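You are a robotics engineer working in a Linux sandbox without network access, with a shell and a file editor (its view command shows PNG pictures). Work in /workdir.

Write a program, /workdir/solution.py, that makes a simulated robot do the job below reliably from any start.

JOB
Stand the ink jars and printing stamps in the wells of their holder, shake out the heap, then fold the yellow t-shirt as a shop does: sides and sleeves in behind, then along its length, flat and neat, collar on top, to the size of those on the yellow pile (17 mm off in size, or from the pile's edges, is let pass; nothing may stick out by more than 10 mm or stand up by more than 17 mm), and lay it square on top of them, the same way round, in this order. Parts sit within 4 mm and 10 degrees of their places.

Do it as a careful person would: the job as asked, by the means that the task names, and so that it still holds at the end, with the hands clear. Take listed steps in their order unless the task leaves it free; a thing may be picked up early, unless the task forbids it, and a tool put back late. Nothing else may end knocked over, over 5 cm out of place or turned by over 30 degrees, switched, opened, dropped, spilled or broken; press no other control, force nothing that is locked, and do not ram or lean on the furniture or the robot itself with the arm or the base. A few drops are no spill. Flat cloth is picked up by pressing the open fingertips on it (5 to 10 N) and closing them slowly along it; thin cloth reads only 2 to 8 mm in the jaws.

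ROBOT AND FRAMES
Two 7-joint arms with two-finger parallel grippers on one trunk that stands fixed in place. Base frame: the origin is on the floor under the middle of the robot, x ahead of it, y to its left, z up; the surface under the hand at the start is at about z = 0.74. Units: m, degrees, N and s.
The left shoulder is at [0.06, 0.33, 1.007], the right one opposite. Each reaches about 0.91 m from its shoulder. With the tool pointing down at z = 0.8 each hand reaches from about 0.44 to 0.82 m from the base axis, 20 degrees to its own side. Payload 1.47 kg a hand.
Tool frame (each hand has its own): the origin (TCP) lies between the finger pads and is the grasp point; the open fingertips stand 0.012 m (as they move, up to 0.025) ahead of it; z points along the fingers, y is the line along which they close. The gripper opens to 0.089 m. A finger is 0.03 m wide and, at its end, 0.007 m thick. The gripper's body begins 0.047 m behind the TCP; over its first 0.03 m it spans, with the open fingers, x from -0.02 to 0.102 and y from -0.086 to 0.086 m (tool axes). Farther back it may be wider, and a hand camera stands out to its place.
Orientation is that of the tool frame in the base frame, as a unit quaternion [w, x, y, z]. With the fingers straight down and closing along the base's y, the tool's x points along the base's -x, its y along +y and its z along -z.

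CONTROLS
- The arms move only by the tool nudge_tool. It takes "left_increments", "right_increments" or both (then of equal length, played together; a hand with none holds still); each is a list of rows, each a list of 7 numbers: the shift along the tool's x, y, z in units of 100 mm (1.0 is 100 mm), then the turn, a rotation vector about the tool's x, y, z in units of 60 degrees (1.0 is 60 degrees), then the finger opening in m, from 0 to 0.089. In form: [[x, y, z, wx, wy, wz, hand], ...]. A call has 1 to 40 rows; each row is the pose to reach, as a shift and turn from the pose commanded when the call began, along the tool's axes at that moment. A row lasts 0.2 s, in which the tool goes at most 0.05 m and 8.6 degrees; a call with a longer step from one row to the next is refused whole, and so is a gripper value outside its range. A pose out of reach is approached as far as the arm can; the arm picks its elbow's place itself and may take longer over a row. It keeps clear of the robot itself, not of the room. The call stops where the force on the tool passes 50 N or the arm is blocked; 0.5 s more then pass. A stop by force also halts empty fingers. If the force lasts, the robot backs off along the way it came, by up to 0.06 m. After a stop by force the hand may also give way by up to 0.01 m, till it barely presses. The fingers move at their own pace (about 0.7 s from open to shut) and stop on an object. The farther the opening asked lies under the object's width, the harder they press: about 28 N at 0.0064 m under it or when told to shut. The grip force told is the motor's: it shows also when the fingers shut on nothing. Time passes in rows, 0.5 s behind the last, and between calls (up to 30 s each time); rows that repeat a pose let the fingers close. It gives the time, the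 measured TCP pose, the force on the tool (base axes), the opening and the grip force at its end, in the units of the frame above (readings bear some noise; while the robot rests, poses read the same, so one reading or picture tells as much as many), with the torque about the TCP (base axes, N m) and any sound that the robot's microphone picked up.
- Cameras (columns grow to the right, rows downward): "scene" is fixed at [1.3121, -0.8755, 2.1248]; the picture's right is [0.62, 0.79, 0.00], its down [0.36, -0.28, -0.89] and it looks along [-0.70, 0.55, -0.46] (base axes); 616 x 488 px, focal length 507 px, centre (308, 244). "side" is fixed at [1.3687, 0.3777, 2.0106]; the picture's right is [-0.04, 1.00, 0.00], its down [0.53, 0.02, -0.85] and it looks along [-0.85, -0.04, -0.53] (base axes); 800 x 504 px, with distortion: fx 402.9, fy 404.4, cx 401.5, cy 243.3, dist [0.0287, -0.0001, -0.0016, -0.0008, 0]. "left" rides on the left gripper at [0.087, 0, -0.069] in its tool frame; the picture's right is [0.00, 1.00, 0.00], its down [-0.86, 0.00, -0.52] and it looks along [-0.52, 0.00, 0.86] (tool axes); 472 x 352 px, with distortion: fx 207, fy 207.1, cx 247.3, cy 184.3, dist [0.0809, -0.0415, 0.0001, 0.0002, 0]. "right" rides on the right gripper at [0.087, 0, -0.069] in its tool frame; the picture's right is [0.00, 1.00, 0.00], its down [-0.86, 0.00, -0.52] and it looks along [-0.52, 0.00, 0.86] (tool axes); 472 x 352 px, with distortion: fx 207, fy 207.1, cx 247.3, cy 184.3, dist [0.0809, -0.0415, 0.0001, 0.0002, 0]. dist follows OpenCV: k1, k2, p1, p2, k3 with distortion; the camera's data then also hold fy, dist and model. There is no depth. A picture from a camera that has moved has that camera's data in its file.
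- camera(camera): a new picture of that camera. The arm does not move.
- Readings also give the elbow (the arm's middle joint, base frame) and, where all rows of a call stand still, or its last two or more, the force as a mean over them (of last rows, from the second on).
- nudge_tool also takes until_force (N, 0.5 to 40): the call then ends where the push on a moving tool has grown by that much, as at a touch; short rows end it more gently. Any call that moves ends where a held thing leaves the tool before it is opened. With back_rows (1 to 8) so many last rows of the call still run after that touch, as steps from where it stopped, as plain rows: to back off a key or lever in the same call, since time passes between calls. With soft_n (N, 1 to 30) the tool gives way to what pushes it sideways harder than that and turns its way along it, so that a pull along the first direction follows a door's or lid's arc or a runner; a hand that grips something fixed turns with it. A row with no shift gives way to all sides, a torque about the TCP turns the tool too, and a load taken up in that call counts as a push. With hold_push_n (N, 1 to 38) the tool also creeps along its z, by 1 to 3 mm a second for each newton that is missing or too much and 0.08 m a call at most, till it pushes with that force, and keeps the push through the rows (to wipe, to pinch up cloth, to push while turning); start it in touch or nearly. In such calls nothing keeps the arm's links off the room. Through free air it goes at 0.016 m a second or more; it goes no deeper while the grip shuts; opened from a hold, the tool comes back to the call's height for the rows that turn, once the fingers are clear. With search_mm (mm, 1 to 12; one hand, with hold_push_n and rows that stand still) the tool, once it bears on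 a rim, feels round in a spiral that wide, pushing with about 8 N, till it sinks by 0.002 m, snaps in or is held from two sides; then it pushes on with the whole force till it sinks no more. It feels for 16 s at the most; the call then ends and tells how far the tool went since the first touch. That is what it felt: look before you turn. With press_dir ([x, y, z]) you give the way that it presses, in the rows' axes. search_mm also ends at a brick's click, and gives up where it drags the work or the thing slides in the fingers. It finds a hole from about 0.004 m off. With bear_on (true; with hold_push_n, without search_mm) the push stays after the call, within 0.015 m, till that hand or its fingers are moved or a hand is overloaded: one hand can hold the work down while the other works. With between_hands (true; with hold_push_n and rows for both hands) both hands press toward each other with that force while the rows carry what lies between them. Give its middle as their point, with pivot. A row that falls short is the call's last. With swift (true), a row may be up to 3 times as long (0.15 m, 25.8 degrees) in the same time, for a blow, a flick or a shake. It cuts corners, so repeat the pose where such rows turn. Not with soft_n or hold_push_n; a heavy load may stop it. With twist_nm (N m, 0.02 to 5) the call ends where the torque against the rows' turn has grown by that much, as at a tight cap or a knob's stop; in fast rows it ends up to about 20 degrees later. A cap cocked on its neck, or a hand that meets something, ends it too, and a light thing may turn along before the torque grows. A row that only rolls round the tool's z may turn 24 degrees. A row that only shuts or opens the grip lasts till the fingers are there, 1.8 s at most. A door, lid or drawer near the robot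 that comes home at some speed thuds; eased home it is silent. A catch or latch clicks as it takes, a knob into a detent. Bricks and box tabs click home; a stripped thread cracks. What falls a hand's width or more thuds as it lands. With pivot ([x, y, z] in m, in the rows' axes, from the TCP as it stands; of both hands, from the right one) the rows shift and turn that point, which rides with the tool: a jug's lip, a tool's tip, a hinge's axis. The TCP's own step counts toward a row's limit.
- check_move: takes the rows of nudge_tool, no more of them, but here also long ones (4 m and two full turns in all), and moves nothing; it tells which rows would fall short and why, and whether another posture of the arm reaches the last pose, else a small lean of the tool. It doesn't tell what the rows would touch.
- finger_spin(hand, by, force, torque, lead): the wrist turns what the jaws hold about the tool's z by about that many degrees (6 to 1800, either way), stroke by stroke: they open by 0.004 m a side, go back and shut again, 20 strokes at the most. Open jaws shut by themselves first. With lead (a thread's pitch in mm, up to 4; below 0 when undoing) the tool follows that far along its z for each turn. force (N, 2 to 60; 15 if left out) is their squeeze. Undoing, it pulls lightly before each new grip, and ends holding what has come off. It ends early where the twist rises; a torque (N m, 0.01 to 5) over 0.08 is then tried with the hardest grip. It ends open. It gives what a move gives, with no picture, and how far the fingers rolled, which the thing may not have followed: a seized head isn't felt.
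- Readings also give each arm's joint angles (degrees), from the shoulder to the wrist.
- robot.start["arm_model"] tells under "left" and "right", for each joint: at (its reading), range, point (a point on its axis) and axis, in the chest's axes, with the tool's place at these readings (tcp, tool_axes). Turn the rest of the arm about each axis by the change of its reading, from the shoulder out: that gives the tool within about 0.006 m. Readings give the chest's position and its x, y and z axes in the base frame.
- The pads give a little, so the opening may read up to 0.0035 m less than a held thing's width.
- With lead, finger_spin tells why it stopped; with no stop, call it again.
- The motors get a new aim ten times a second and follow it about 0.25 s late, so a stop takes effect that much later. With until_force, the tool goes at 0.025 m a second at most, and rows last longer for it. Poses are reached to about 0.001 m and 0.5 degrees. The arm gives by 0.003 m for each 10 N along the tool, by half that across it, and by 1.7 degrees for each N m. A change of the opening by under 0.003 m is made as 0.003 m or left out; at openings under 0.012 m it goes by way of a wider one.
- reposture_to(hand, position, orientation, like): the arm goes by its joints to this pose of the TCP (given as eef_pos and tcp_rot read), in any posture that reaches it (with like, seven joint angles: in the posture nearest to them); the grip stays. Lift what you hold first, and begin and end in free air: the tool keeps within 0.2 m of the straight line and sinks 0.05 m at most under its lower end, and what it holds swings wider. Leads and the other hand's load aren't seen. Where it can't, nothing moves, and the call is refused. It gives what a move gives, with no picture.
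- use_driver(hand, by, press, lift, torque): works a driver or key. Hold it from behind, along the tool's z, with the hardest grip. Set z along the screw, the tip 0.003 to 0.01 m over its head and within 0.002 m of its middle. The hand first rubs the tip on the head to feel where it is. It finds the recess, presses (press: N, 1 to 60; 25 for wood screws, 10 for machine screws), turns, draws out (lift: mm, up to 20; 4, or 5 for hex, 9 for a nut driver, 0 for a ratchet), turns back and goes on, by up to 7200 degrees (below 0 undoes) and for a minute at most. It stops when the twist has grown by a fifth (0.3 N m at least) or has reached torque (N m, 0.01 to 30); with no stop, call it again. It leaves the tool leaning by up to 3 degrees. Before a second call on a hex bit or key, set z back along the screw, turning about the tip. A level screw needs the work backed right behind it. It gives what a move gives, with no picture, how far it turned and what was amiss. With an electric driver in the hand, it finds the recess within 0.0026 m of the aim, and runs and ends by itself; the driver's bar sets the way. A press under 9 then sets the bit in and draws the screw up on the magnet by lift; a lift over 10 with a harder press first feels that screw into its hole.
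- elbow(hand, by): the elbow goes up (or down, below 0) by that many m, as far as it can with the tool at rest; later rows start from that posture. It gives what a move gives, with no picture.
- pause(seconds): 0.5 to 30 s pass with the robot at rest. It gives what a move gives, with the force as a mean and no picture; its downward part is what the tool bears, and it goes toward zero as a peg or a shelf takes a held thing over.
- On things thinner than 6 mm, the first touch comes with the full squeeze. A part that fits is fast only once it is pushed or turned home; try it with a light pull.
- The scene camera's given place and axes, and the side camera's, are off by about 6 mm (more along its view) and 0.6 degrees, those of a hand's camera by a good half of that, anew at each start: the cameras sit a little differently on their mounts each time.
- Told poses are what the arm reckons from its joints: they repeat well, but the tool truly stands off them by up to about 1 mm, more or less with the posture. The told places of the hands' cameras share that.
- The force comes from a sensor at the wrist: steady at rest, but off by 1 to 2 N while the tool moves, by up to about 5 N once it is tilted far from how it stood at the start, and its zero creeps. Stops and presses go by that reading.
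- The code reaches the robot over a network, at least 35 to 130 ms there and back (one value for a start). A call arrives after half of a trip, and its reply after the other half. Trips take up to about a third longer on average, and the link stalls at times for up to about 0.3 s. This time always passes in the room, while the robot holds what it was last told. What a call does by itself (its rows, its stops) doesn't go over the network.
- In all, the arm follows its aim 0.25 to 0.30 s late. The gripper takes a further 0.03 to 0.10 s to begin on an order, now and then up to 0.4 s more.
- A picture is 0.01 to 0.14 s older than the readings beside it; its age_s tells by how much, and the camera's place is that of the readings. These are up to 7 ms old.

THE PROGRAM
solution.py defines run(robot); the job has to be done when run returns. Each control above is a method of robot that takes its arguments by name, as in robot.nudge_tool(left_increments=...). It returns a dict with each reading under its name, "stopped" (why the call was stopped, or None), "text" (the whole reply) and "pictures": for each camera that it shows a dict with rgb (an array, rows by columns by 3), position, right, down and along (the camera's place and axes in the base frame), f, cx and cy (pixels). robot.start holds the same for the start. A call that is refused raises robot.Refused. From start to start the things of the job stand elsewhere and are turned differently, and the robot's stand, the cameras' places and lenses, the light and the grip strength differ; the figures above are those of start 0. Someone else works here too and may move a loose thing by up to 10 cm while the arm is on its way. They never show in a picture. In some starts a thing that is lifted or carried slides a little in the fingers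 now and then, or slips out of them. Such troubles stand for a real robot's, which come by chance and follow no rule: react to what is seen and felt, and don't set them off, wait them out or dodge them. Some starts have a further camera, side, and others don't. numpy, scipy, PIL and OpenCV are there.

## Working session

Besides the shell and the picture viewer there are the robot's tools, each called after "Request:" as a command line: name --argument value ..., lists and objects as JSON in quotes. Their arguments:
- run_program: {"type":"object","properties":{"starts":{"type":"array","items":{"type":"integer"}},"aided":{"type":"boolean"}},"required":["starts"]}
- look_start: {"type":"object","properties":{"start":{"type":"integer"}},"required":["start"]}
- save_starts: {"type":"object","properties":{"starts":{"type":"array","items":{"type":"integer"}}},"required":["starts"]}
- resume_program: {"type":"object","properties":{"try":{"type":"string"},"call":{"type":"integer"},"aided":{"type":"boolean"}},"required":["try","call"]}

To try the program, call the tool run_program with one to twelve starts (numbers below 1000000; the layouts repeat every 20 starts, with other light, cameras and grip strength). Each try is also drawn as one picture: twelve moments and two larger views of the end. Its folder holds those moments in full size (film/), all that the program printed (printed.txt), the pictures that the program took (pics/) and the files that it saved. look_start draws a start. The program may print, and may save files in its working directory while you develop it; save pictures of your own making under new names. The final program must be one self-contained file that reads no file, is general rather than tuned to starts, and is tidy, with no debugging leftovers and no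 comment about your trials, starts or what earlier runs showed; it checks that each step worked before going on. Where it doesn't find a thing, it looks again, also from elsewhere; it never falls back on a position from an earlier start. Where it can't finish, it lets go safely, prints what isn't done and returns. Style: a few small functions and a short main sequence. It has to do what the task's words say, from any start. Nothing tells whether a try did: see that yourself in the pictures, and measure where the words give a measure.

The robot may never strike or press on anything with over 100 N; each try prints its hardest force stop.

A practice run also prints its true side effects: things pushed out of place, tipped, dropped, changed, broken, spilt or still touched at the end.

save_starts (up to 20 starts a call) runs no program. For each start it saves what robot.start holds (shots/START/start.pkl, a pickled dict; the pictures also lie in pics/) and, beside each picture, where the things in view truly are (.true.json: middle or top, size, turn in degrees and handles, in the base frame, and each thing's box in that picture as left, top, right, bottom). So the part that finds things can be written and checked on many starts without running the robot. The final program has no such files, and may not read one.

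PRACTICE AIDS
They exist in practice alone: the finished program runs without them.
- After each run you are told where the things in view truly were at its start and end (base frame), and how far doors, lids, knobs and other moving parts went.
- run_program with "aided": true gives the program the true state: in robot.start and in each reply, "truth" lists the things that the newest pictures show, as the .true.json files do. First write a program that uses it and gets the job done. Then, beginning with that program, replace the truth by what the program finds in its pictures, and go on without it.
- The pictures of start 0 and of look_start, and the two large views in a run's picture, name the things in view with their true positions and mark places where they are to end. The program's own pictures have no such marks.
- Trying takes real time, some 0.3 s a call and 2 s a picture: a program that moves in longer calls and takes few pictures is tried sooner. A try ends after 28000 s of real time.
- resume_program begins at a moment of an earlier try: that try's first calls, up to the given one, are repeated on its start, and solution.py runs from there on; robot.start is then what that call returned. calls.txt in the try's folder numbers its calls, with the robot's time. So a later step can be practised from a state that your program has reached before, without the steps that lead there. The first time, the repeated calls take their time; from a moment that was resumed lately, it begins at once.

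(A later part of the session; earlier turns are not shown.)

View /workdir/v/m_scene.png

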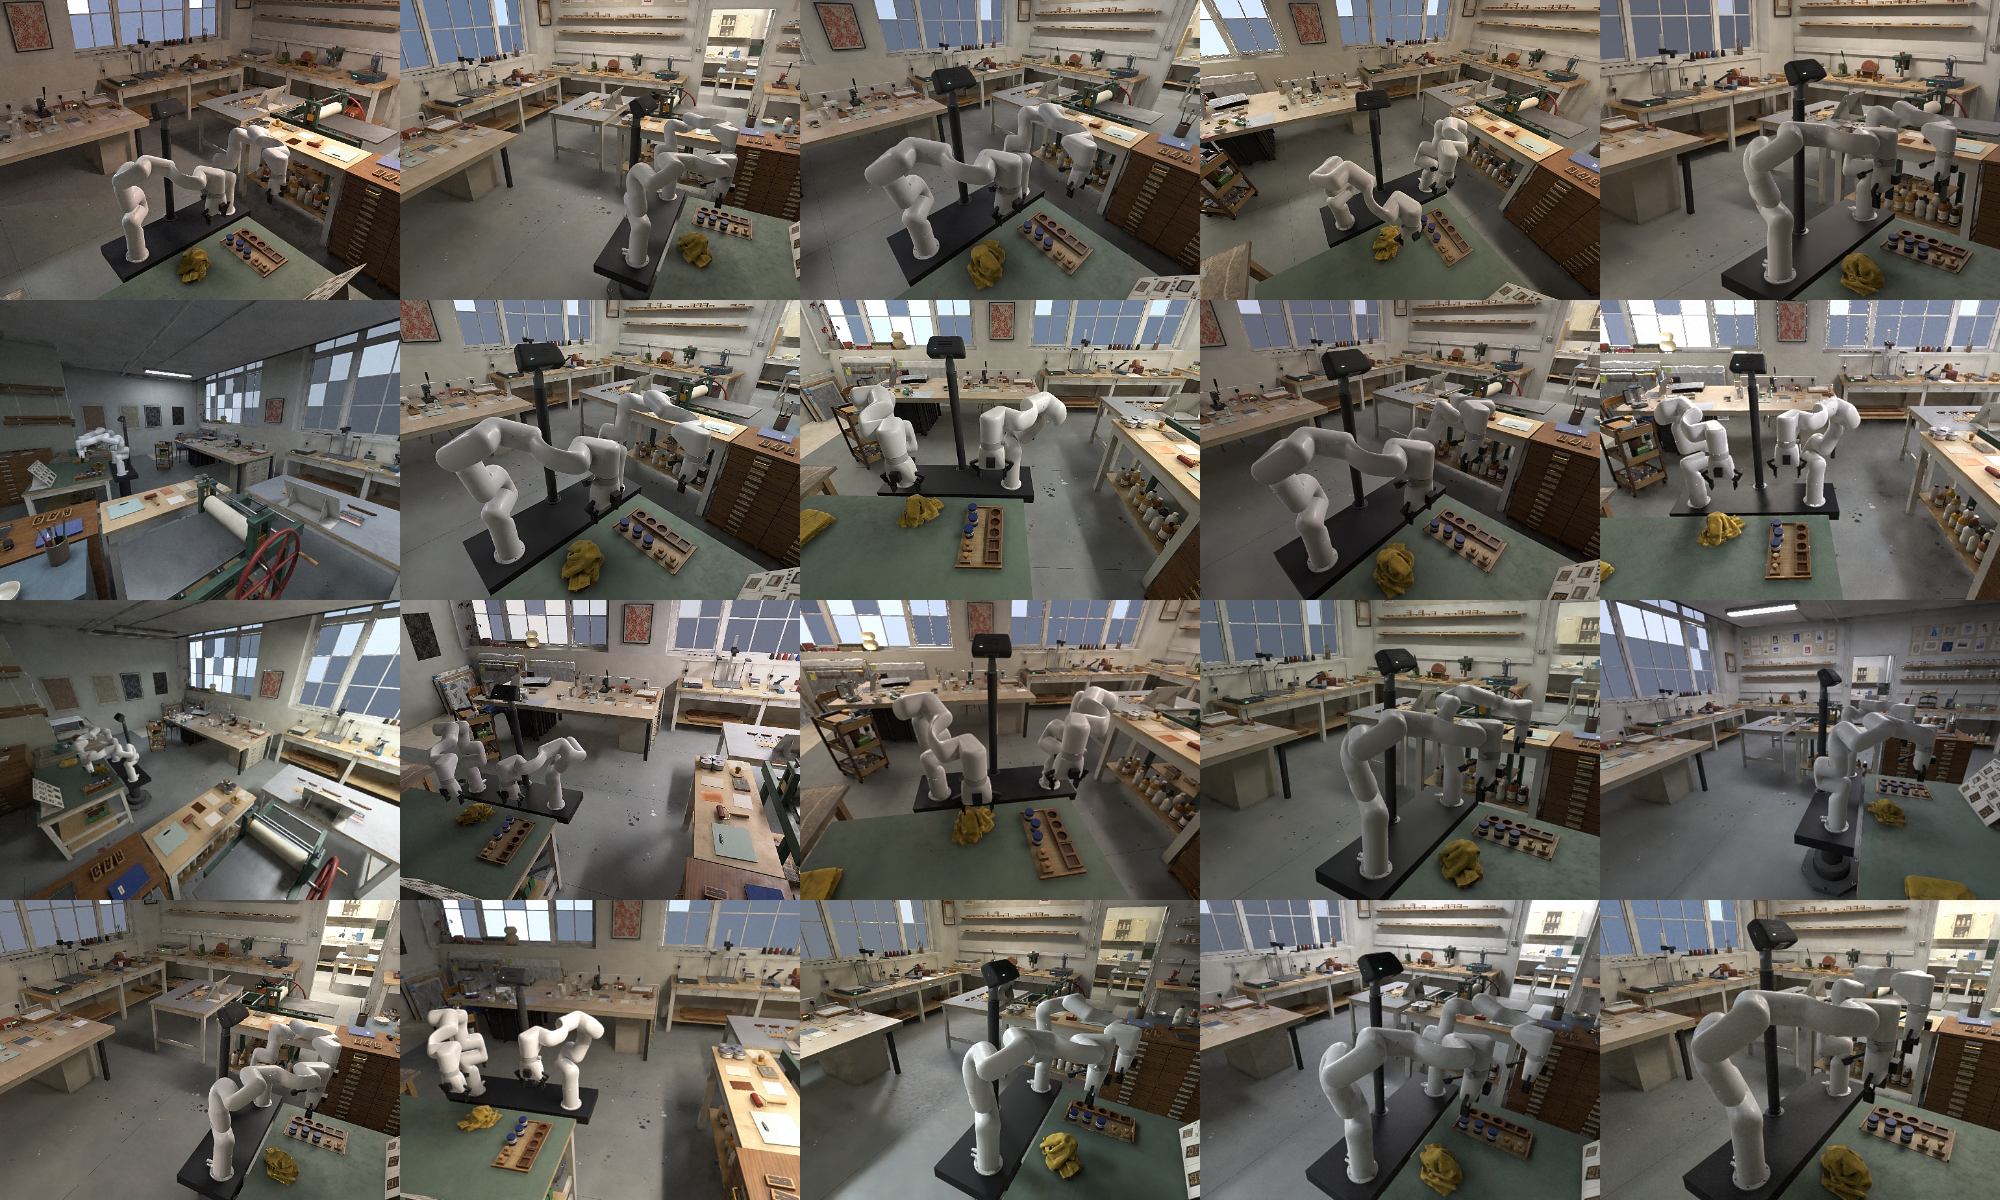

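View /workdir/v/m_side.png

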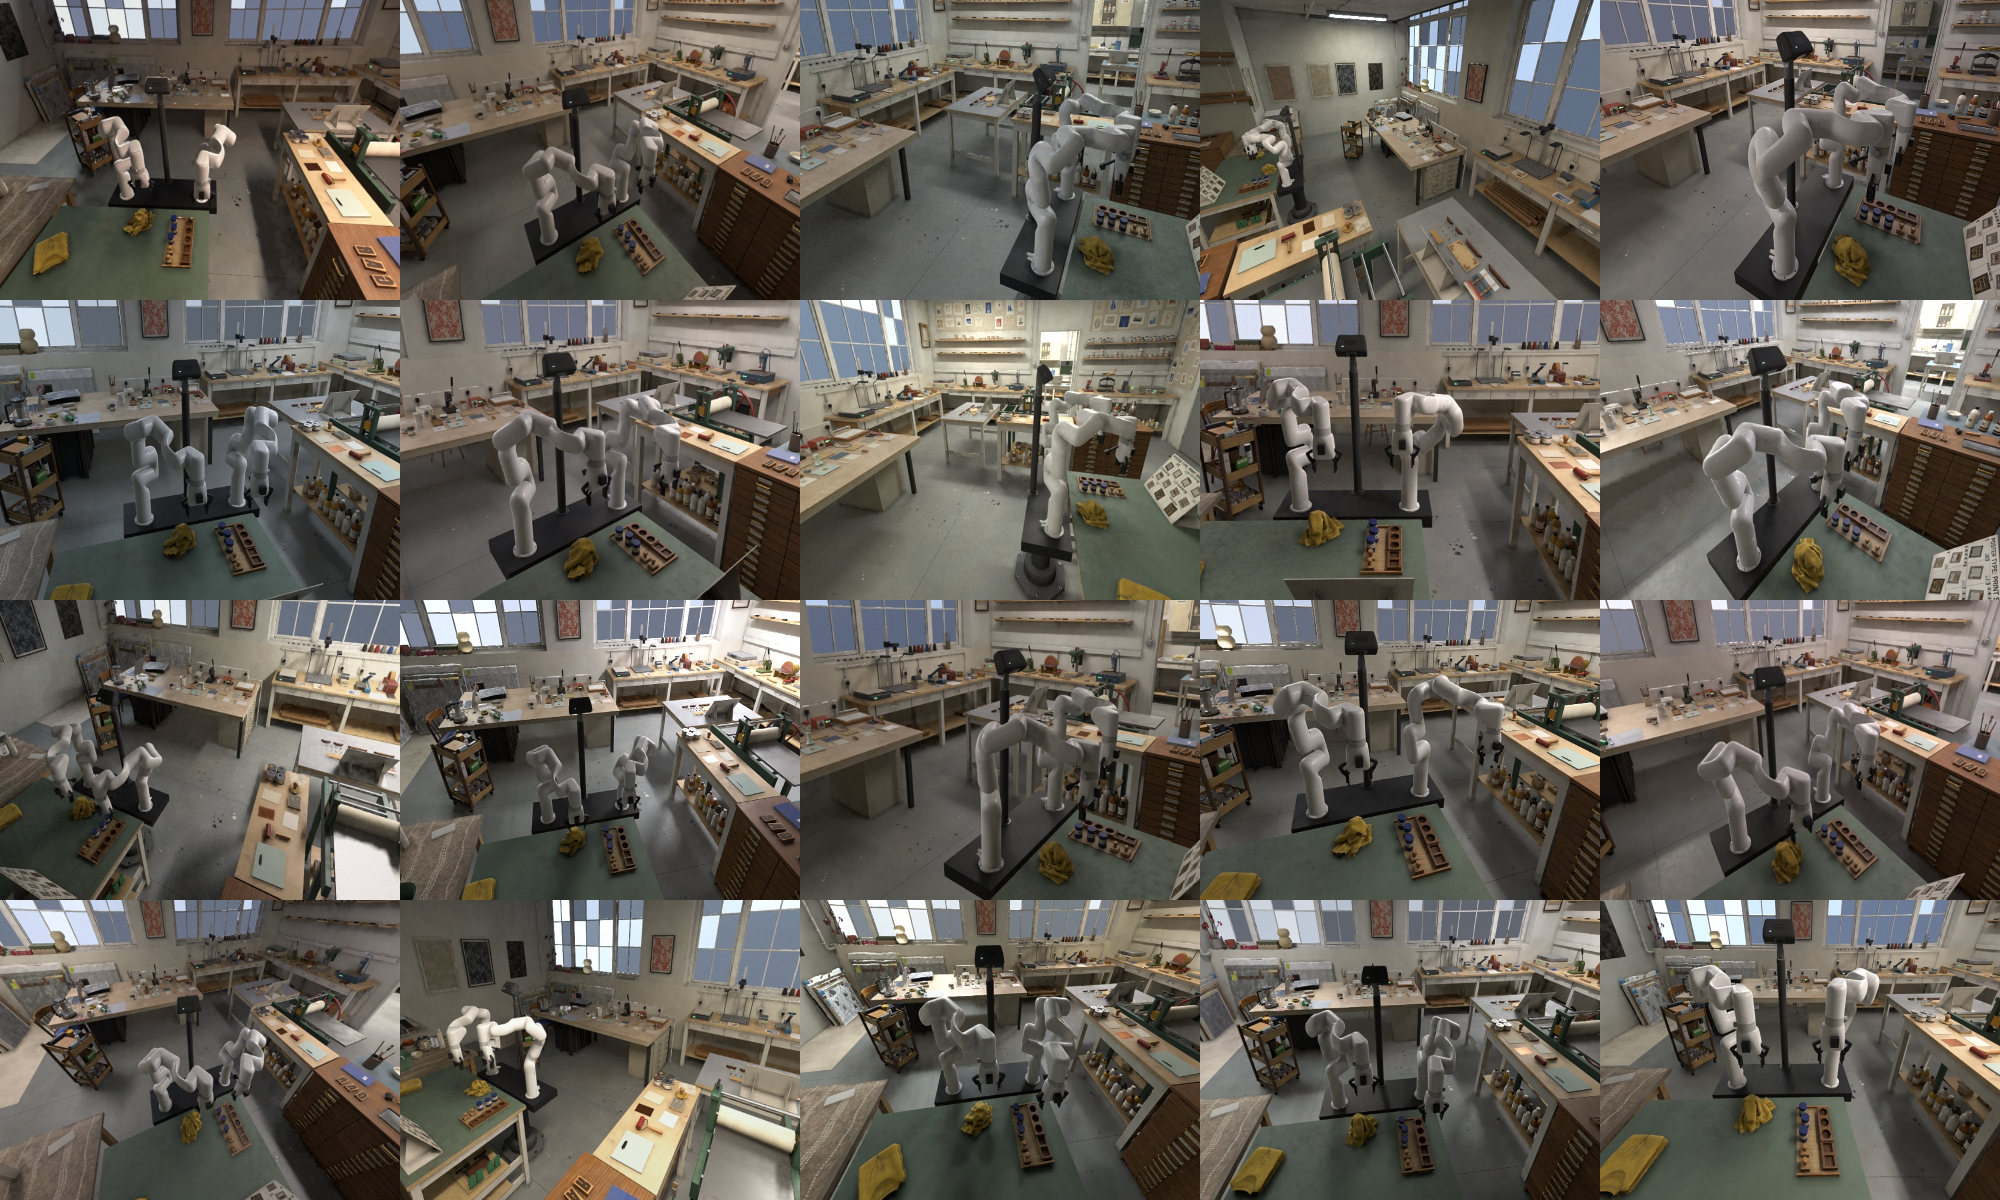

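View /workdir/v/m_right.png

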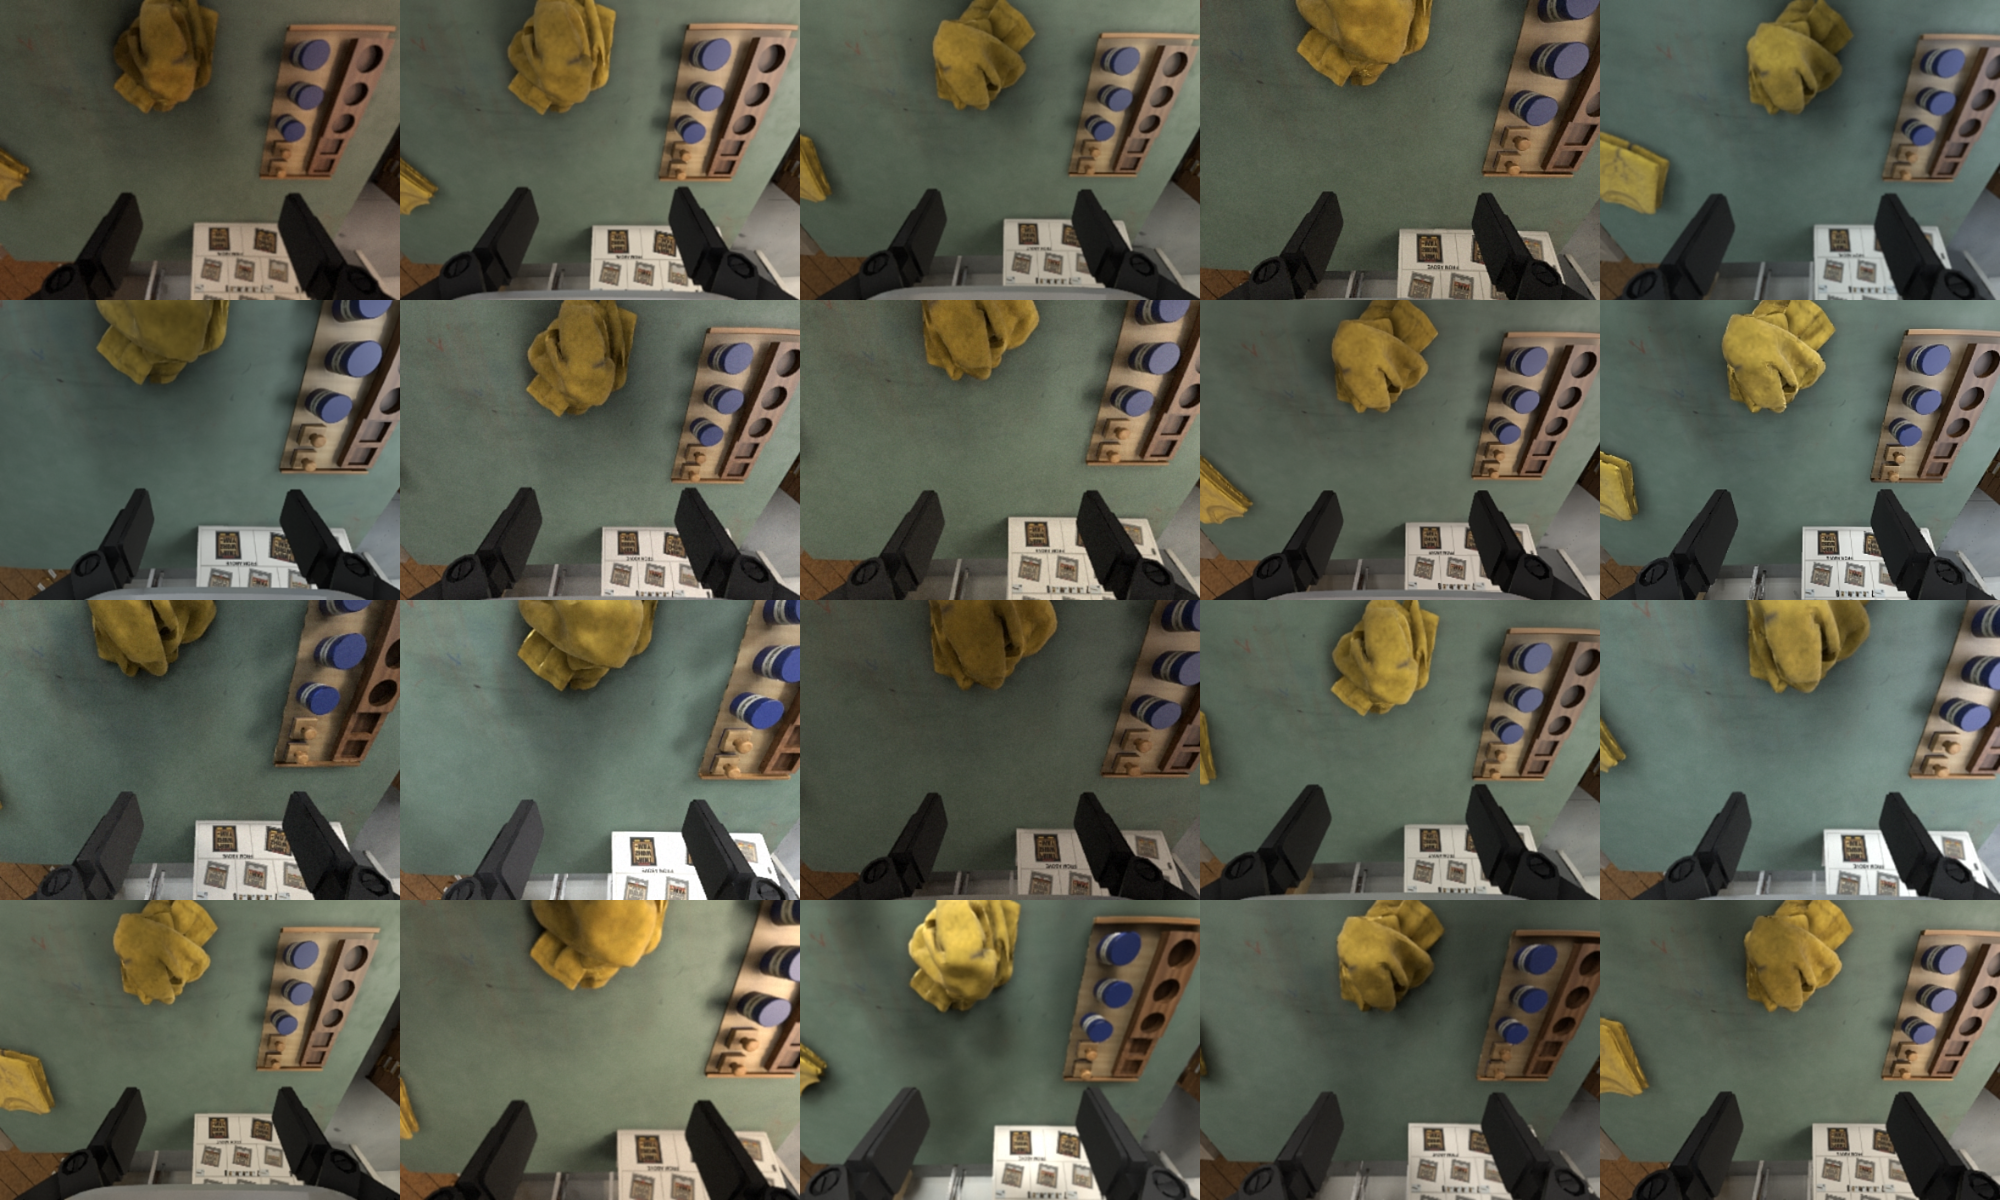

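```bash
mkdir -p /workdir/dev; cd /workdir; cat > dev/base.py <<'EOF'
import time, pickle
import numpy as np, cv2
from scipy.spatial.transform import Rotation as Rot, Slerp

TABLE = 0.74
HANDS = ("left", "right")

def down(yaw=0.0, pitch=0.0, roll=0.0):
    """Tool pointing down; yaw about base z, pitch>0 swings the fingers ahead."""
    return (Rot.from_euler("ZYX", [yaw, -pitch, roll], degrees=True) * Rot.from_quat([0, 1, 0, 0]))

class Bot:
    def __init__(s, robot):
        s.r = robot
        s.grip = {h: 0.089 if robot.start[h + "_finger_gap"] > 0.085 else (0.0 if robot.start[h + "_grip_force"] > 5 else robot.start[h + "_finger_gap"]) for h in HANDS}
        s.last = robot.start
        s.n = 0
    def pos(s, h): return np.array(s.last[h + "_eef_pos"], float)
    def rot(s, h):
        w, x, y, z = s.last[h + "_tcp_rot"]
        return Rot.from_quat([x, y, z, w])
    def call(s, name, **kw):
        t = time.time()
        r = getattr(s.r, name)(**kw)
        if "left_eef_pos" in r: s.last = r
        print(f"[{name} {time.time()-t:.1f}s t={r.get('t')} stop={r.get('stopped')}] L{s.last['left_eef_pos']} {s.last['left_finger_gap']} F{s.last['left_ft_force']} R{s.last['right_eef_pos']} {s.last['right_finger_gap']} F{s.last['right_ft_force']}", flush=True)
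        return r
    def rows(s, h, poses):
        p0, r0 = s.pos(h), s.rot(h).inv()
        return [[*map(float, r0.apply(p - p0) * 10), *map(float, (r0 * r).as_rotvec(degrees=True) / 60), float(g)] for p, r, g in poses]
    def play(s, tracks, **kw):
        n = len(next(iter(tracks.values())))
        for i in range(0, n, 40):
            r = s.call("nudge_tool", **{h + "_increments": s.rows(h, t[i:i + 40]) for h, t in tracks.items()}, **kw)
            for h, t in tracks.items(): s.grip[h] = t[min(i + 39, n - 1)][2]
            if r["stopped"]: break
        return r
    def path(s, legs, step=0.045, turn=8.0):
        cur = {h: (s.pos(h), s.rot(h), s.grip[h]) for leg in legs for h in leg if h in HANDS}
        tracks = {h: [] for h in cur}
        for leg in legs:
            goal = {}
            for h in cur:
                g = tuple(leg.get(h, ())) + (None,) * 3
                goal[h] = tuple(c if v is None else v for c, v in zip(cur[h], g))
                goal[h] = (np.array(goal[h][0], float),) + goal[h][1:]
            n = max([leg.get("rows", 1)] + [int(np.ceil(max(np.linalg.norm(goal[h][0] - cur[h][0]) / leg.get("step", step), np.degrees((cur[h][1].inv() * goal[h][1]).magnitude()) / turn))) for h in cur])
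            for h in cur:
                rv = (cur[h][1].inv() * goal[h][1]).as_rotvec()
                for k in range(1, n + 1):
                    tracks[h].append((cur[h][0] + (goal[h][0] - cur[h][0]) * k / n, cur[h][1] * Rot.from_rotvec(rv * k / n), goal[h][2]))
            cur = goal
        return tracks
    def go(s, *legs, step=0.045, turn=8.0, **kw):
        return s.play(s.path(legs, step, turn), **kw)
    def shot(s, cam, name=None):
        r = s.call("camera", camera=cam)
        p = r["pictures"][cam]
        if "truth" in r:
            for t in (r["truth"] if isinstance(r["truth"], list) else r["truth"].get("things", [])):
                if "shirt" in t["name"] or "pile" in t["name"]: print("   truth", t)
        s.n += 1
        pickle.dump(p, open(f"shot_{s.n:03d}_{name or cam}.pkl", "wb"))
        return p
EOF
cat dev/base.py > solution.py; cat >> solution.py <<'EOF'

def run(robot):
    b = Bot(robot)
    print(robot.start.get("truth"))
    r = b.go({"right": ([0.40, -0.30, 1.25], down(0, -25))})
    print(r["text"]); print(r.keys(), r["pictures"].keys())
    b.shot("right")
    b.go({"right": ([0.42, -0.65, 1.05], down(0, -25)), "left": ([0.38, 0.19, 0.98], down(0, -25))})
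    b.shot("right"); b.shot("left")
    b.go({"right": ([0.30, -0.14, 1.0], down(0, -25))})
    b.shot("right")
    r = b.call("check_move", right_increments=b.rows("right", [(np.array([0.5, 0.3, 0.76]), down(), 0.08), (np.array([0.9, 0.3, 0.76]), down(), 0.08)]))
    print(r)
EOF
```

```text
(no output)
```

Request:
run_program --starts '[0]' --aided true

```text
start 0: the program ran to its end; ended at 10 s after 8 calls; force stops 0; side effects: none; picture: runs/002_start0/film.png
truly, at the start (base frame, m): fabric ink jar middle [0.315, 0.128, 0.775], turned -90.0 degrees; fabric ink jar middle [0.383, 0.14, 0.775], turned -90.0 degrees; fabric ink jar middle [0.451, 0.128, 0.775], turned -90.0 degrees; printing stamp middle [0.516, 0.133, 0.767], turned -90.0 degrees; printing stamp middle [0.572, 0.133, 0.767], turned -90.0 degrees; yellow t-shirt middle [0.323, -0.133, 0.772], its own corners (two of the hem, then the upper outer ends) [[0.244, -0.138, 0.741], [0.316, -0.129, 0.741], [0.372, -0.231, 0.741], [0.268, -0.056, 0.741]], the middle of its top edge [0.407, -0.155, 0.745], 21% lying open; ink holder middle [0.44, 0.246, 0.757], turned -90.0 degrees; ink board middle [0.44, 0.188, 0.748], turned -90.0 degrees
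truly, at the end (base frame, m): fabric ink jar middle [0.315, 0.128, 0.775], turned -90.0 degrees; fabric ink jar middle [0.383, 0.14, 0.775], turned -90.0 degrees; fabric ink jar middle [0.451, 0.128, 0.775], turned -90.0 degrees; printing stamp middle [0.516, 0.133, 0.767], turned -90.0 degrees; printing stamp middle [0.572, 0.133, 0.767], turned -90.0 degrees; yellow t-shirt middle [0.323, -0.133, 0.772], its own corners (two of the hem, then the upper outer ends) [[0.244, -0.138, 0.741], [0.316, -0.129, 0.741], [0.372, -0.231, 0.741], [0.268, -0.056, 0.741]], the middle of its top edge [0.407, -0.155, 0.745], 21% lying open; ink holder middle [0.44, 0.246, 0.757], turned -90.0 degrees; ink board middle [0.44, 0.188, 0.748], turned -90.0 degrees
10.0 stop=None] L[0.3802, 0.1904, 0.9799] 0.0889 F[0.1, -0.1, 0.2] R[0.3003, -0.1408, 1.0017] 0.0889 F[-0.2, -0.4, 0.1]
[camera 1.0s t=None stop=None] L[0.3802, 0.1904, 0.9799] 0.0889 F[0.1, -0.1, 0.2] R[0.3003, -0.1408, 1.0017] 0.0889 F[-0.2, -0.4, 0.1]
   truth {'name': 'yellow t-shirt', 'centre': [0.323, -0.133, 0.772], 'corners': [[0.37, -0.25, 0.748], [0.421, -0.177, 0.742], [0.252, -0.033, 0.744], [0.222, -0.082, 0.744]], 'top_z': 0.851, 'own_corners': [[0.244, -0.138, 0.741], [0.316, -0.129, 0.741], [0.372, -0.231, 0.741], [0.268, -0.056, 0.741]], 'lies_open': 0.21, 'neck': [0.407, -0.155, 0.745]}
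[check_move 1.2s t=None stop=None] L[0.3802, 0.1904, 0.9799] 0.0889 F[0.1, -0.1, 0.2] R[0.3003, -0.1408, 1.0017] 0.0889 F[-0.2, -0.4, 0.1]
{'stopped': None, 'text': 'right hand would fall short: row 1, 2 (row 1: the arm would meet the other arm; short by 0.255 m and 11.0 degrees; no clear posture reaches the last pose from here)', 'right hand would fall short': 'row 1, 2 (row 1: the arm would meet the other arm; short by 0.255 m and 11.0 degrees; no clear posture reaches the last pose from here)', 'truth': [{'name': 'fabric ink jar', 'centre': [0.315, 0.128, 0.775], 'size': [0.045, 0.045, 0.06], 'yaw': -90.0, 'tilt': 0, 'foot_top_z': [0.745, 0.805]}, {'name': 'fabric ink jar', 'centre': [0.383, 0.14, 0.775], 'size': [0.045, 0.045, 0.06], 'yaw': -90.0, 'tilt': 0, 'foot_top_z': [0.745, 0.805]}, {'name': 'fabric ink jar', 'centre': [0.451, 0.128, 0.775], 'size': [0.045, 0.045, 0.06], 'yaw': -90.0, 'tilt': 0, 'foot_top_z': [0.745, 0.805]}, {'name': 'printing stamp', 'centre': [0.516, 0.133, 0.767], 'size': [0.041, 0.041, 0.044], 'yaw': -90.0, 'tilt': 0, 'foot_top_z': [0.745, 0.789]}, {'name': 'printing stamp', 'centre': [0.572, 0.133, 0.767], 'size': [0.041, 0.041, 0.044], 'yaw': -90.0, 'tilt': 0, 'foot_top_z': [0.745, 0.789]}, {'name': 'yellow t-shirt', 'centre': [0.323, -0.133, 0.772], 'corners': [[0.37, -0.25, 0.748], [0.421, -0.177, 0.742], [0.252, -0.033, 0.744], [0.222, -0.082, 0.744]], 'top_z': 0.851, 'own_corners': [[0.244, -0.138, 0.741], [0.316, -0.129, 0.741], [0.372, -0.231, 0.741], [0.268, -0.056, 0.741]], 'lies_open': 0.21, 'neck': [0.407, -0.155, 0.745]}, {'name': 'ink holder', 'centre': [0.44, 0.246, 0.757], 'size': [0.066, 0.3, 0.024], 'yaw': -90.0, 'tilt': 0, 'foot_top_z': [0.745, 0.769]}, {'name': 'ink board', 'centre': [0.44, 0.188, 0.748], 'size': [0.19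, 0.34, 0.017], 'yaw': -90.0, 'tilt': 0, 'foot_top_z': [0.74, 0.757]}], 'pictures': {}}
```

```bash
cd /workdir; ls -R runs/002_start0 | head -70; cut -c1-250 runs/002_start0/printed.txt | head -50; cat runs/002_start0/calls.txt | cut -c1-200
```

```text
runs/002_start0:
calls.txt
film
film.png
pics
printed.txt
shot_001_right.pkl
shot_002_right.pkl
shot_003_left.pkl
shot_004_right.pkl
solution.py

runs/002_start0/film:
00_0s.png
01_0s.png
02_0s.png
03_6s.png
04_6s.png
05_6s.png
06_6s.png
07_6s.png
08_6s.png
09_10s.png
10_10s.png
11_10s.png

runs/002_start0/pics:
000_left.json
000_left.png
000_right.json
000_right.png
000_scene.json
000_scene.png
000_side.json
000_side.png
002_right.json
002_right.png
005_right.json
005_right.png
006_left.json
006_left.png
008_right.json
008_right.png
[{'name': 'fabric ink jar', 'centre': [0.315, 0.128, 0.775], 'size': [0.045, 0.045, 0.06], 'yaw': -90.0, 'tilt': 0, 'foot_top_z': [0.745, 0.805]}, {'name': 'fabric ink jar', 'centre': [0.383, 0.14, 0.775], 'size': [0.045, 0.045, 0.06], 'yaw': -90.0, 
[nudge_tool 2.1s t=2.3 stop=None] L[0.4272, 0.3457, 1.0506] 0.0889 F[-0.1, -0.1, 0.1] R[0.4, -0.3, 1.2496] 0.0889 F[0.1, -0.2, 0.0]
t: 2.3
left_eef_pos: [0.4272, 0.3457, 1.0506]
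left_tcp_rot: [-0.001, 0.0, 1.0, 0.0]
left_ft_force: [-0.1, -0.1, 0.1]
left_torque: [0.01, 0.0, 0.0]
left_finger_gap: 0.0889
left_grip_force: 0.0
left_joint angles: [61.5, -36.9, -47.9, 123.1, -26.5, 84.4, -157.1]
left_elbow: [0.0241, 0.478, 1.262]
right_eef_pos: [0.4, -0.3, 1.2496]
right_tcp_rot: [-0.216, 0.0, 0.976, 0.002]
right_ft_force: [0.1, -0.2, 0.0]
right_torque: [0.01, 0.01, -0.02]
right_finger_gap: 0.0889
right_grip_force: 0.0
right_joint angles: [4.1, 9.6, -0.9, 54.7, 2.7, 140.5, -175.0]
right_elbow: [0.1599, -0.3239, 1.2872]
right joints allow a turn about the tool's z of: [360.0, 0.0]
chest position: [0.0, -0.0001, 1.0068]
chest axes: [[1.0, 0.0, 0.0], [0.0, 1.0, 0.0001], [0.0, -0.0001, 1.0]]
dict_keys(['stopped', 'text', 't', 'left_eef_pos', 'left_tcp_rot', 'left_ft_force', 'left_torque', 'left_finger_gap', 'left_grip_force', 'left_joint angles', 'left_elbow', 'right_eef_pos', 'right_tcp_rot', 'right_ft_force', 'right_torque', 'right_fin
[camera 1.0s t=None stop=None] L[0.4272, 0.3457, 1.0506] 0.0889 F[-0.1, -0.1, 0.1] R[0.4, -0.3, 1.2496] 0.0889 F[0.1, -0.2, 0.0]
   truth {'name': 'yellow t-shirt', 'centre': [0.323, -0.133, 0.772], 'corners': [[0.37, -0.25, 0.748], [0.421, -0.177, 0.742], [0.252, -0.033, 0.744], [0.222, -0.082, 0.744]], 'top_z': 0.851, 'own_corners': [[0.244, -0.138, 0.741], [0.316, -0.129, 0
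[nudge_tool 3.7s t=6.0 stop=None] L[0.3803, 0.1905, 0.9799] 0.0889 F[0.1, 0.0, 0.3] R[0.4197, -0.6433, 1.0556] 0.0889 F[0.1, -0.3, 0.0]
[camera 1.4s t=None stop=None] L[0.3803, 0.1905, 0.9799] 0.0889 F[0.1, 0.0, 0.3] R[0.4197, -0.6433, 1.0556] 0.0889 F[0.1, -0.3, 0.0]
   truth {'name': 'yellow t-shirt', 'centre': [0.323, -0.133, 0.772], 'corners': [[0.37, -0.25, 0.748], [0.421, -0.177, 0.742], [0.252, -0.033, 0.744], [0.222, -0.082, 0.744]], 'top_z': 0.851, 'own_corners': [[0.244, -0.138, 0.741], [0.316, -0.129, 0
   truth {'name': 'folded yellow t-shirt', 'centre': [0.56, -0.659, 0.771], 'size': [0.189, 0.229, 0.021], 'yaw': -56.0, 'tilt': 0, 'foot_top_z': [0.761, 0.782]}
   truth {'name': 'folded yellow t-shirt', 'centre': [0.556, -0.661, 0.75], 'size': [0.189, 0.229, 0.021], 'yaw': -58.0, 'tilt': 0, 'foot_top_z': [0.738, 0.762]}
[camera 1.2s t=None stop=None] L[0.3803, 0.1905, 0.9799] 0.0889 F[0.1, 0.0, 0.3] R[0.4197, -0.6433, 1.0556] 0.0889 F[0.1, -0.3, 0.0]
   truth {'name': 'yellow t-shirt', 'centre': [0.323, -0.133, 0.772], 'corners': [[0.37, -0.25, 0.748], [0.421, -0.177, 0.742], [0.252, -0.033, 0.744], [0.222, -0.082, 0.744]], 'top_z': 0.851, 'own_corners': [[0.244, -0.138, 0.741], [0.316, -0.129, 0
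   truth {'name': 'folded yellow t-shirt', 'centre': [0.56, -0.659, 0.771], 'size': [0.189, 0.229, 0.021], 'yaw': -56.0, 'tilt': 0, 'foot_top_z': [0.761, 0.782]}
   truth {'name': 'folded yellow t-shirt', 'centre': [0.556, -0.661, 0.75], 'size': [0.189, 0.229, 0.021], 'yaw': -58.0, 'tilt': 0, 'foot_top_z': [0.738, 0.762]}
[nudge_tool 3.0s t=10.0 stop=None] L[0.3802, 0.1904, 0.9799] 0.0889 F[0.1, -0.1, 0.2] R[0.3003, -0.1408, 1.0017] 0.0889 F[-0.2, -0.4, 0.1]
[camera 1.0s t=None stop=None] L[0.3802, 0.1904, 0.9799] 0.0889 F[0.1, -0.1, 0.2] R[0.3003, -0.1408, 1.0017] 0.0889 F[-0.2, -0.4, 0.1]
   truth {'name': 'yellow t-shirt', 'centre': [0.323, -0.133, 0.772], 'corners': [[0.37, -0.25, 0.748], [0.421, -0.177, 0.742], [0.252, -0.033, 0.744], [0.222, -0.082, 0.744]], 'top_z': 0.851, 'own_corners': [[0.244, -0.138, 0.741], [0.316, -0.129, 0
[check_move 1.2s t=None stop=None] L[0.3802, 0.1904, 0.9799] 0.0889 F[0.1, -0.1, 0.2] R[0.3003, -0.1408, 1.0017] 0.0889 F[-0.2, -0.4, 0.1]
{'stopped': None, 'text': 'right hand would fall short: row 1, 2 (row 1: the arm would meet the other arm; short by 0.255 m and 11.0 degrees; no clear posture reaches the last pose from here)', 'right hand would fall short': 'row 1, 2 (row 1: the arm
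1 2.3 s nudge_tool
2 2.4 s camera
3 6.0 s nudge_tool
4 6.0 s camera
5 6.1 s camera
6 10.0 s nudge_tool
7 10.0 s camera
8 10.1 s check_move
```

View /workdir/runs/002_start0/film.png

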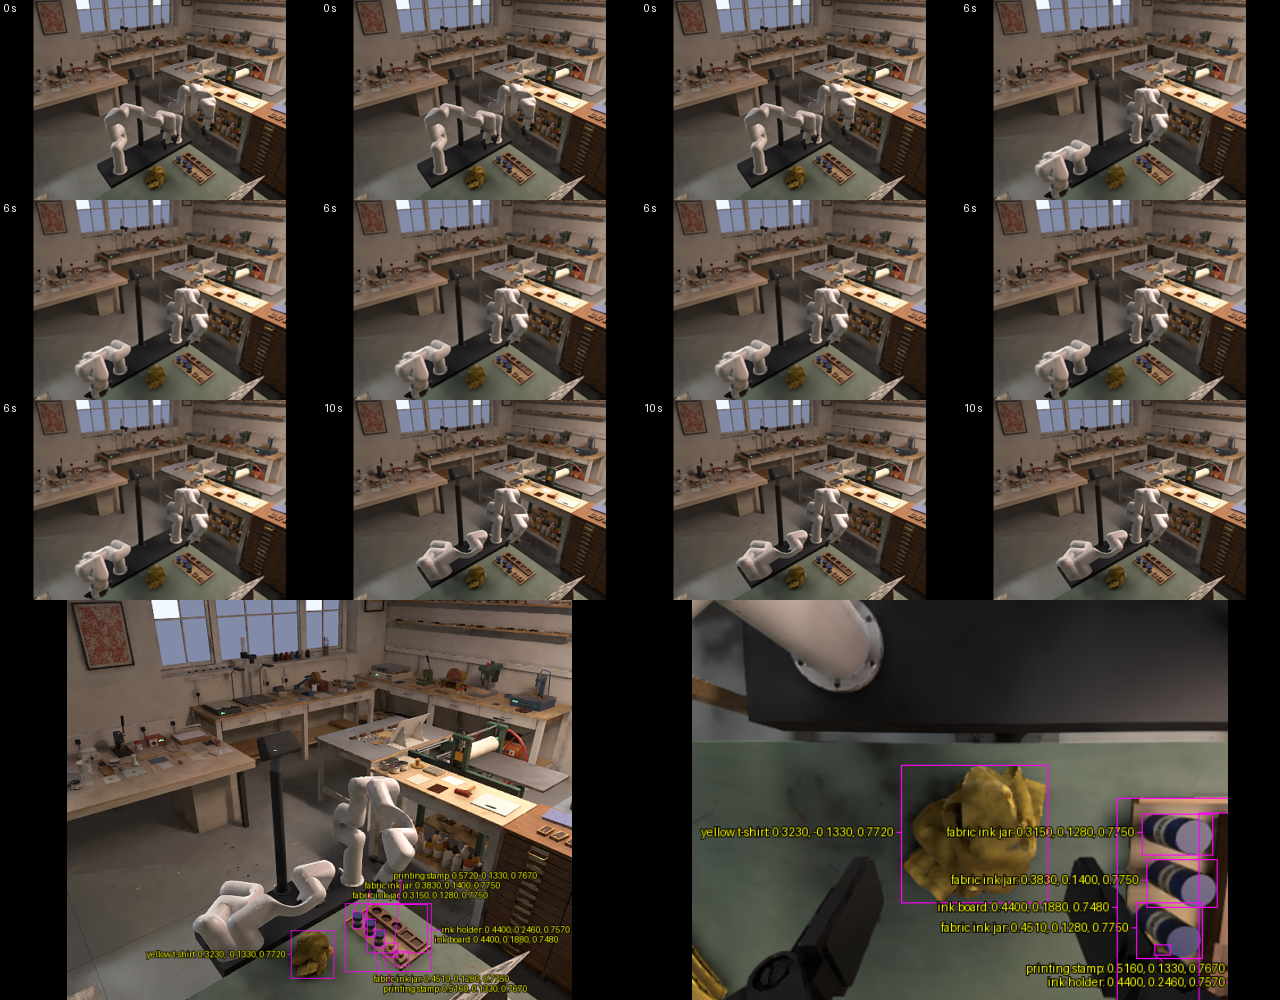

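```bash
cd /workdir; cat > dev/mont.py <<'EOF'
import sys, cv2, numpy as np, pickle
def load(f):
    if f.endswith('.pkl'): return pickle.load(open(f,'rb'))['rgb'][...,::-1].copy()
    return cv2.imread(f)
out, cols, sc = sys.argv[1], int(sys.argv[2]), float(sys.argv[3])
T=[]
for f in sys.argv[4:]:
    im=load(f); im=cv2.resize(im,None,fx=sc,fy=sc,interpolation=cv2.INTER_CUBIC if sc>1 else cv2.INTER_AREA)
    cv2.putText(im,f.replace('runs/','')[-38:-4],(3,12),0,0.42,(255,255,255),1); T.append(im)
H=max(t.shape[0] for t in T); W=max(t.shape[1] for t in T)
T=[cv2.copyMakeBorder(t,0,H-t.shape[0],0,W-t.shape[1],0) for t in T]
while len(T)%cols: T.append(np.zeros_like(T[0]))
cv2.imwrite(out,np.vstack([np.hstack(T[i:i+cols]) for i in range(0,len(T),cols)]))
EOF
python3 dev/mont.py v/a.png 2 1.6 runs/002_start0/shot*.pkl
```

```text
(no output)
```

View /workdir/v/a.png

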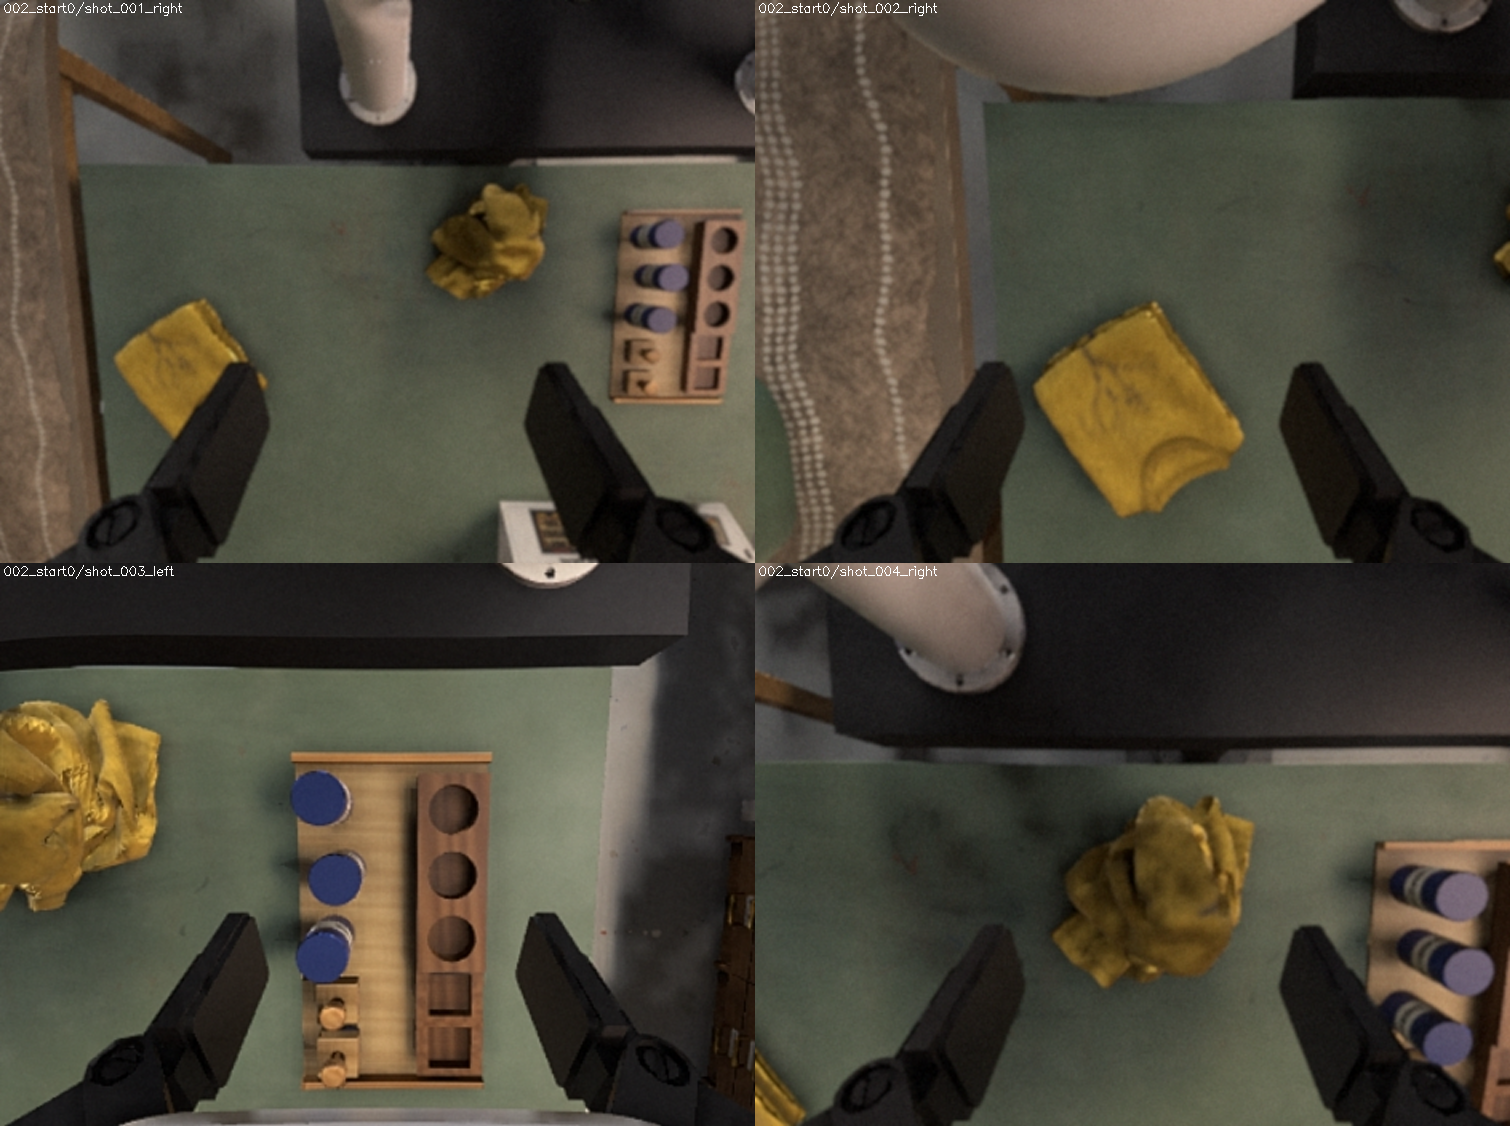

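```bash
cd /workdir; sed -i "s/print(f\"\[{name} {time.time()-t:.1f}s t={r.get('t')} stop={r.get('stopped')}\] L.*/s.k = getattr(s, 'k', 0) + 1; print(f\"[{s.k} {name} {time.time()-t:.1f}s t={r.get('t')} stop={r.get('stopped')}]\", \" \".join(f\"{h[0].upper()}{s.last[h+'_eef_pos']} g{s.last[h+'_finger_gap']} F{s.last[h+'_ft_force']} j7={s.last[h+'_joint angles'][6]}\" for h in HANDS) if 'left_eef_pos' in r else '', flush=True)/" dev/base.py
sed -i 's/if "shirt" in t\["name"\] or "pile" in t\["name"\]: print("   truth", t)/if t["name"] == "yellow t-shirt": print("   truth", t["own_corners"], t["neck"], t["lies_open"], t["top_z"])/' dev/base.py
cat >> dev/base.py <<'EOF'

def aim(eye, at, up=(0, 0, 1)):
    """Tool pose that puts the hand camera at eye, looking at `at`, with `up` upward in the picture."""
    eye = np.array(eye, float); a = np.array(at, float) - eye; a /= np.linalg.norm(a)
    r = np.cross(a, up); r /= np.linalg.norm(r); d = np.cross(a, r)
    C = np.array([[0, 1, 0], [-0.857, 0, -0.515], [-0.515, 0, 0.857]]).T
    R = Rot.from_matrix(np.array([r, d, a]).T @ np.linalg.inv(C))
    return eye - R.apply([0.087, 0, -0.069]), R
EOF
cat dev/base.py > solution.py; cat >> solution.py <<'EOF'

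def run(robot):
    b = Bot(robot)
    b.go({"right": ([0.33, -0.13, 0.92], down(90), 0.06)})
    b.go({"right": ([0.33, -0.13, 0.775],)}, step=0.03)
    b.shot("right")
    b.go({"right": (None, None, 0.0), "rows": 5})
    b.go({"right": ([0.33, -0.13, 1.0],)}, {"right": ([0.42, -0.25, 1.35],)}, step=0.04)
    b.shot("right"); b.shot("scene"); b.shot("side")
    p, R = aim([0.42, 0.25, 1.12], [0.42, -0.25, 1.0])
    print(p, R.as_matrix())
    r = b.go({"left": (p, R)})
    print(r["text"])
    b.shot("left"); b.shot("side")
    b.call("pause", seconds=3)
    b.shot("left")
EOF
```

```text
(no output)
```

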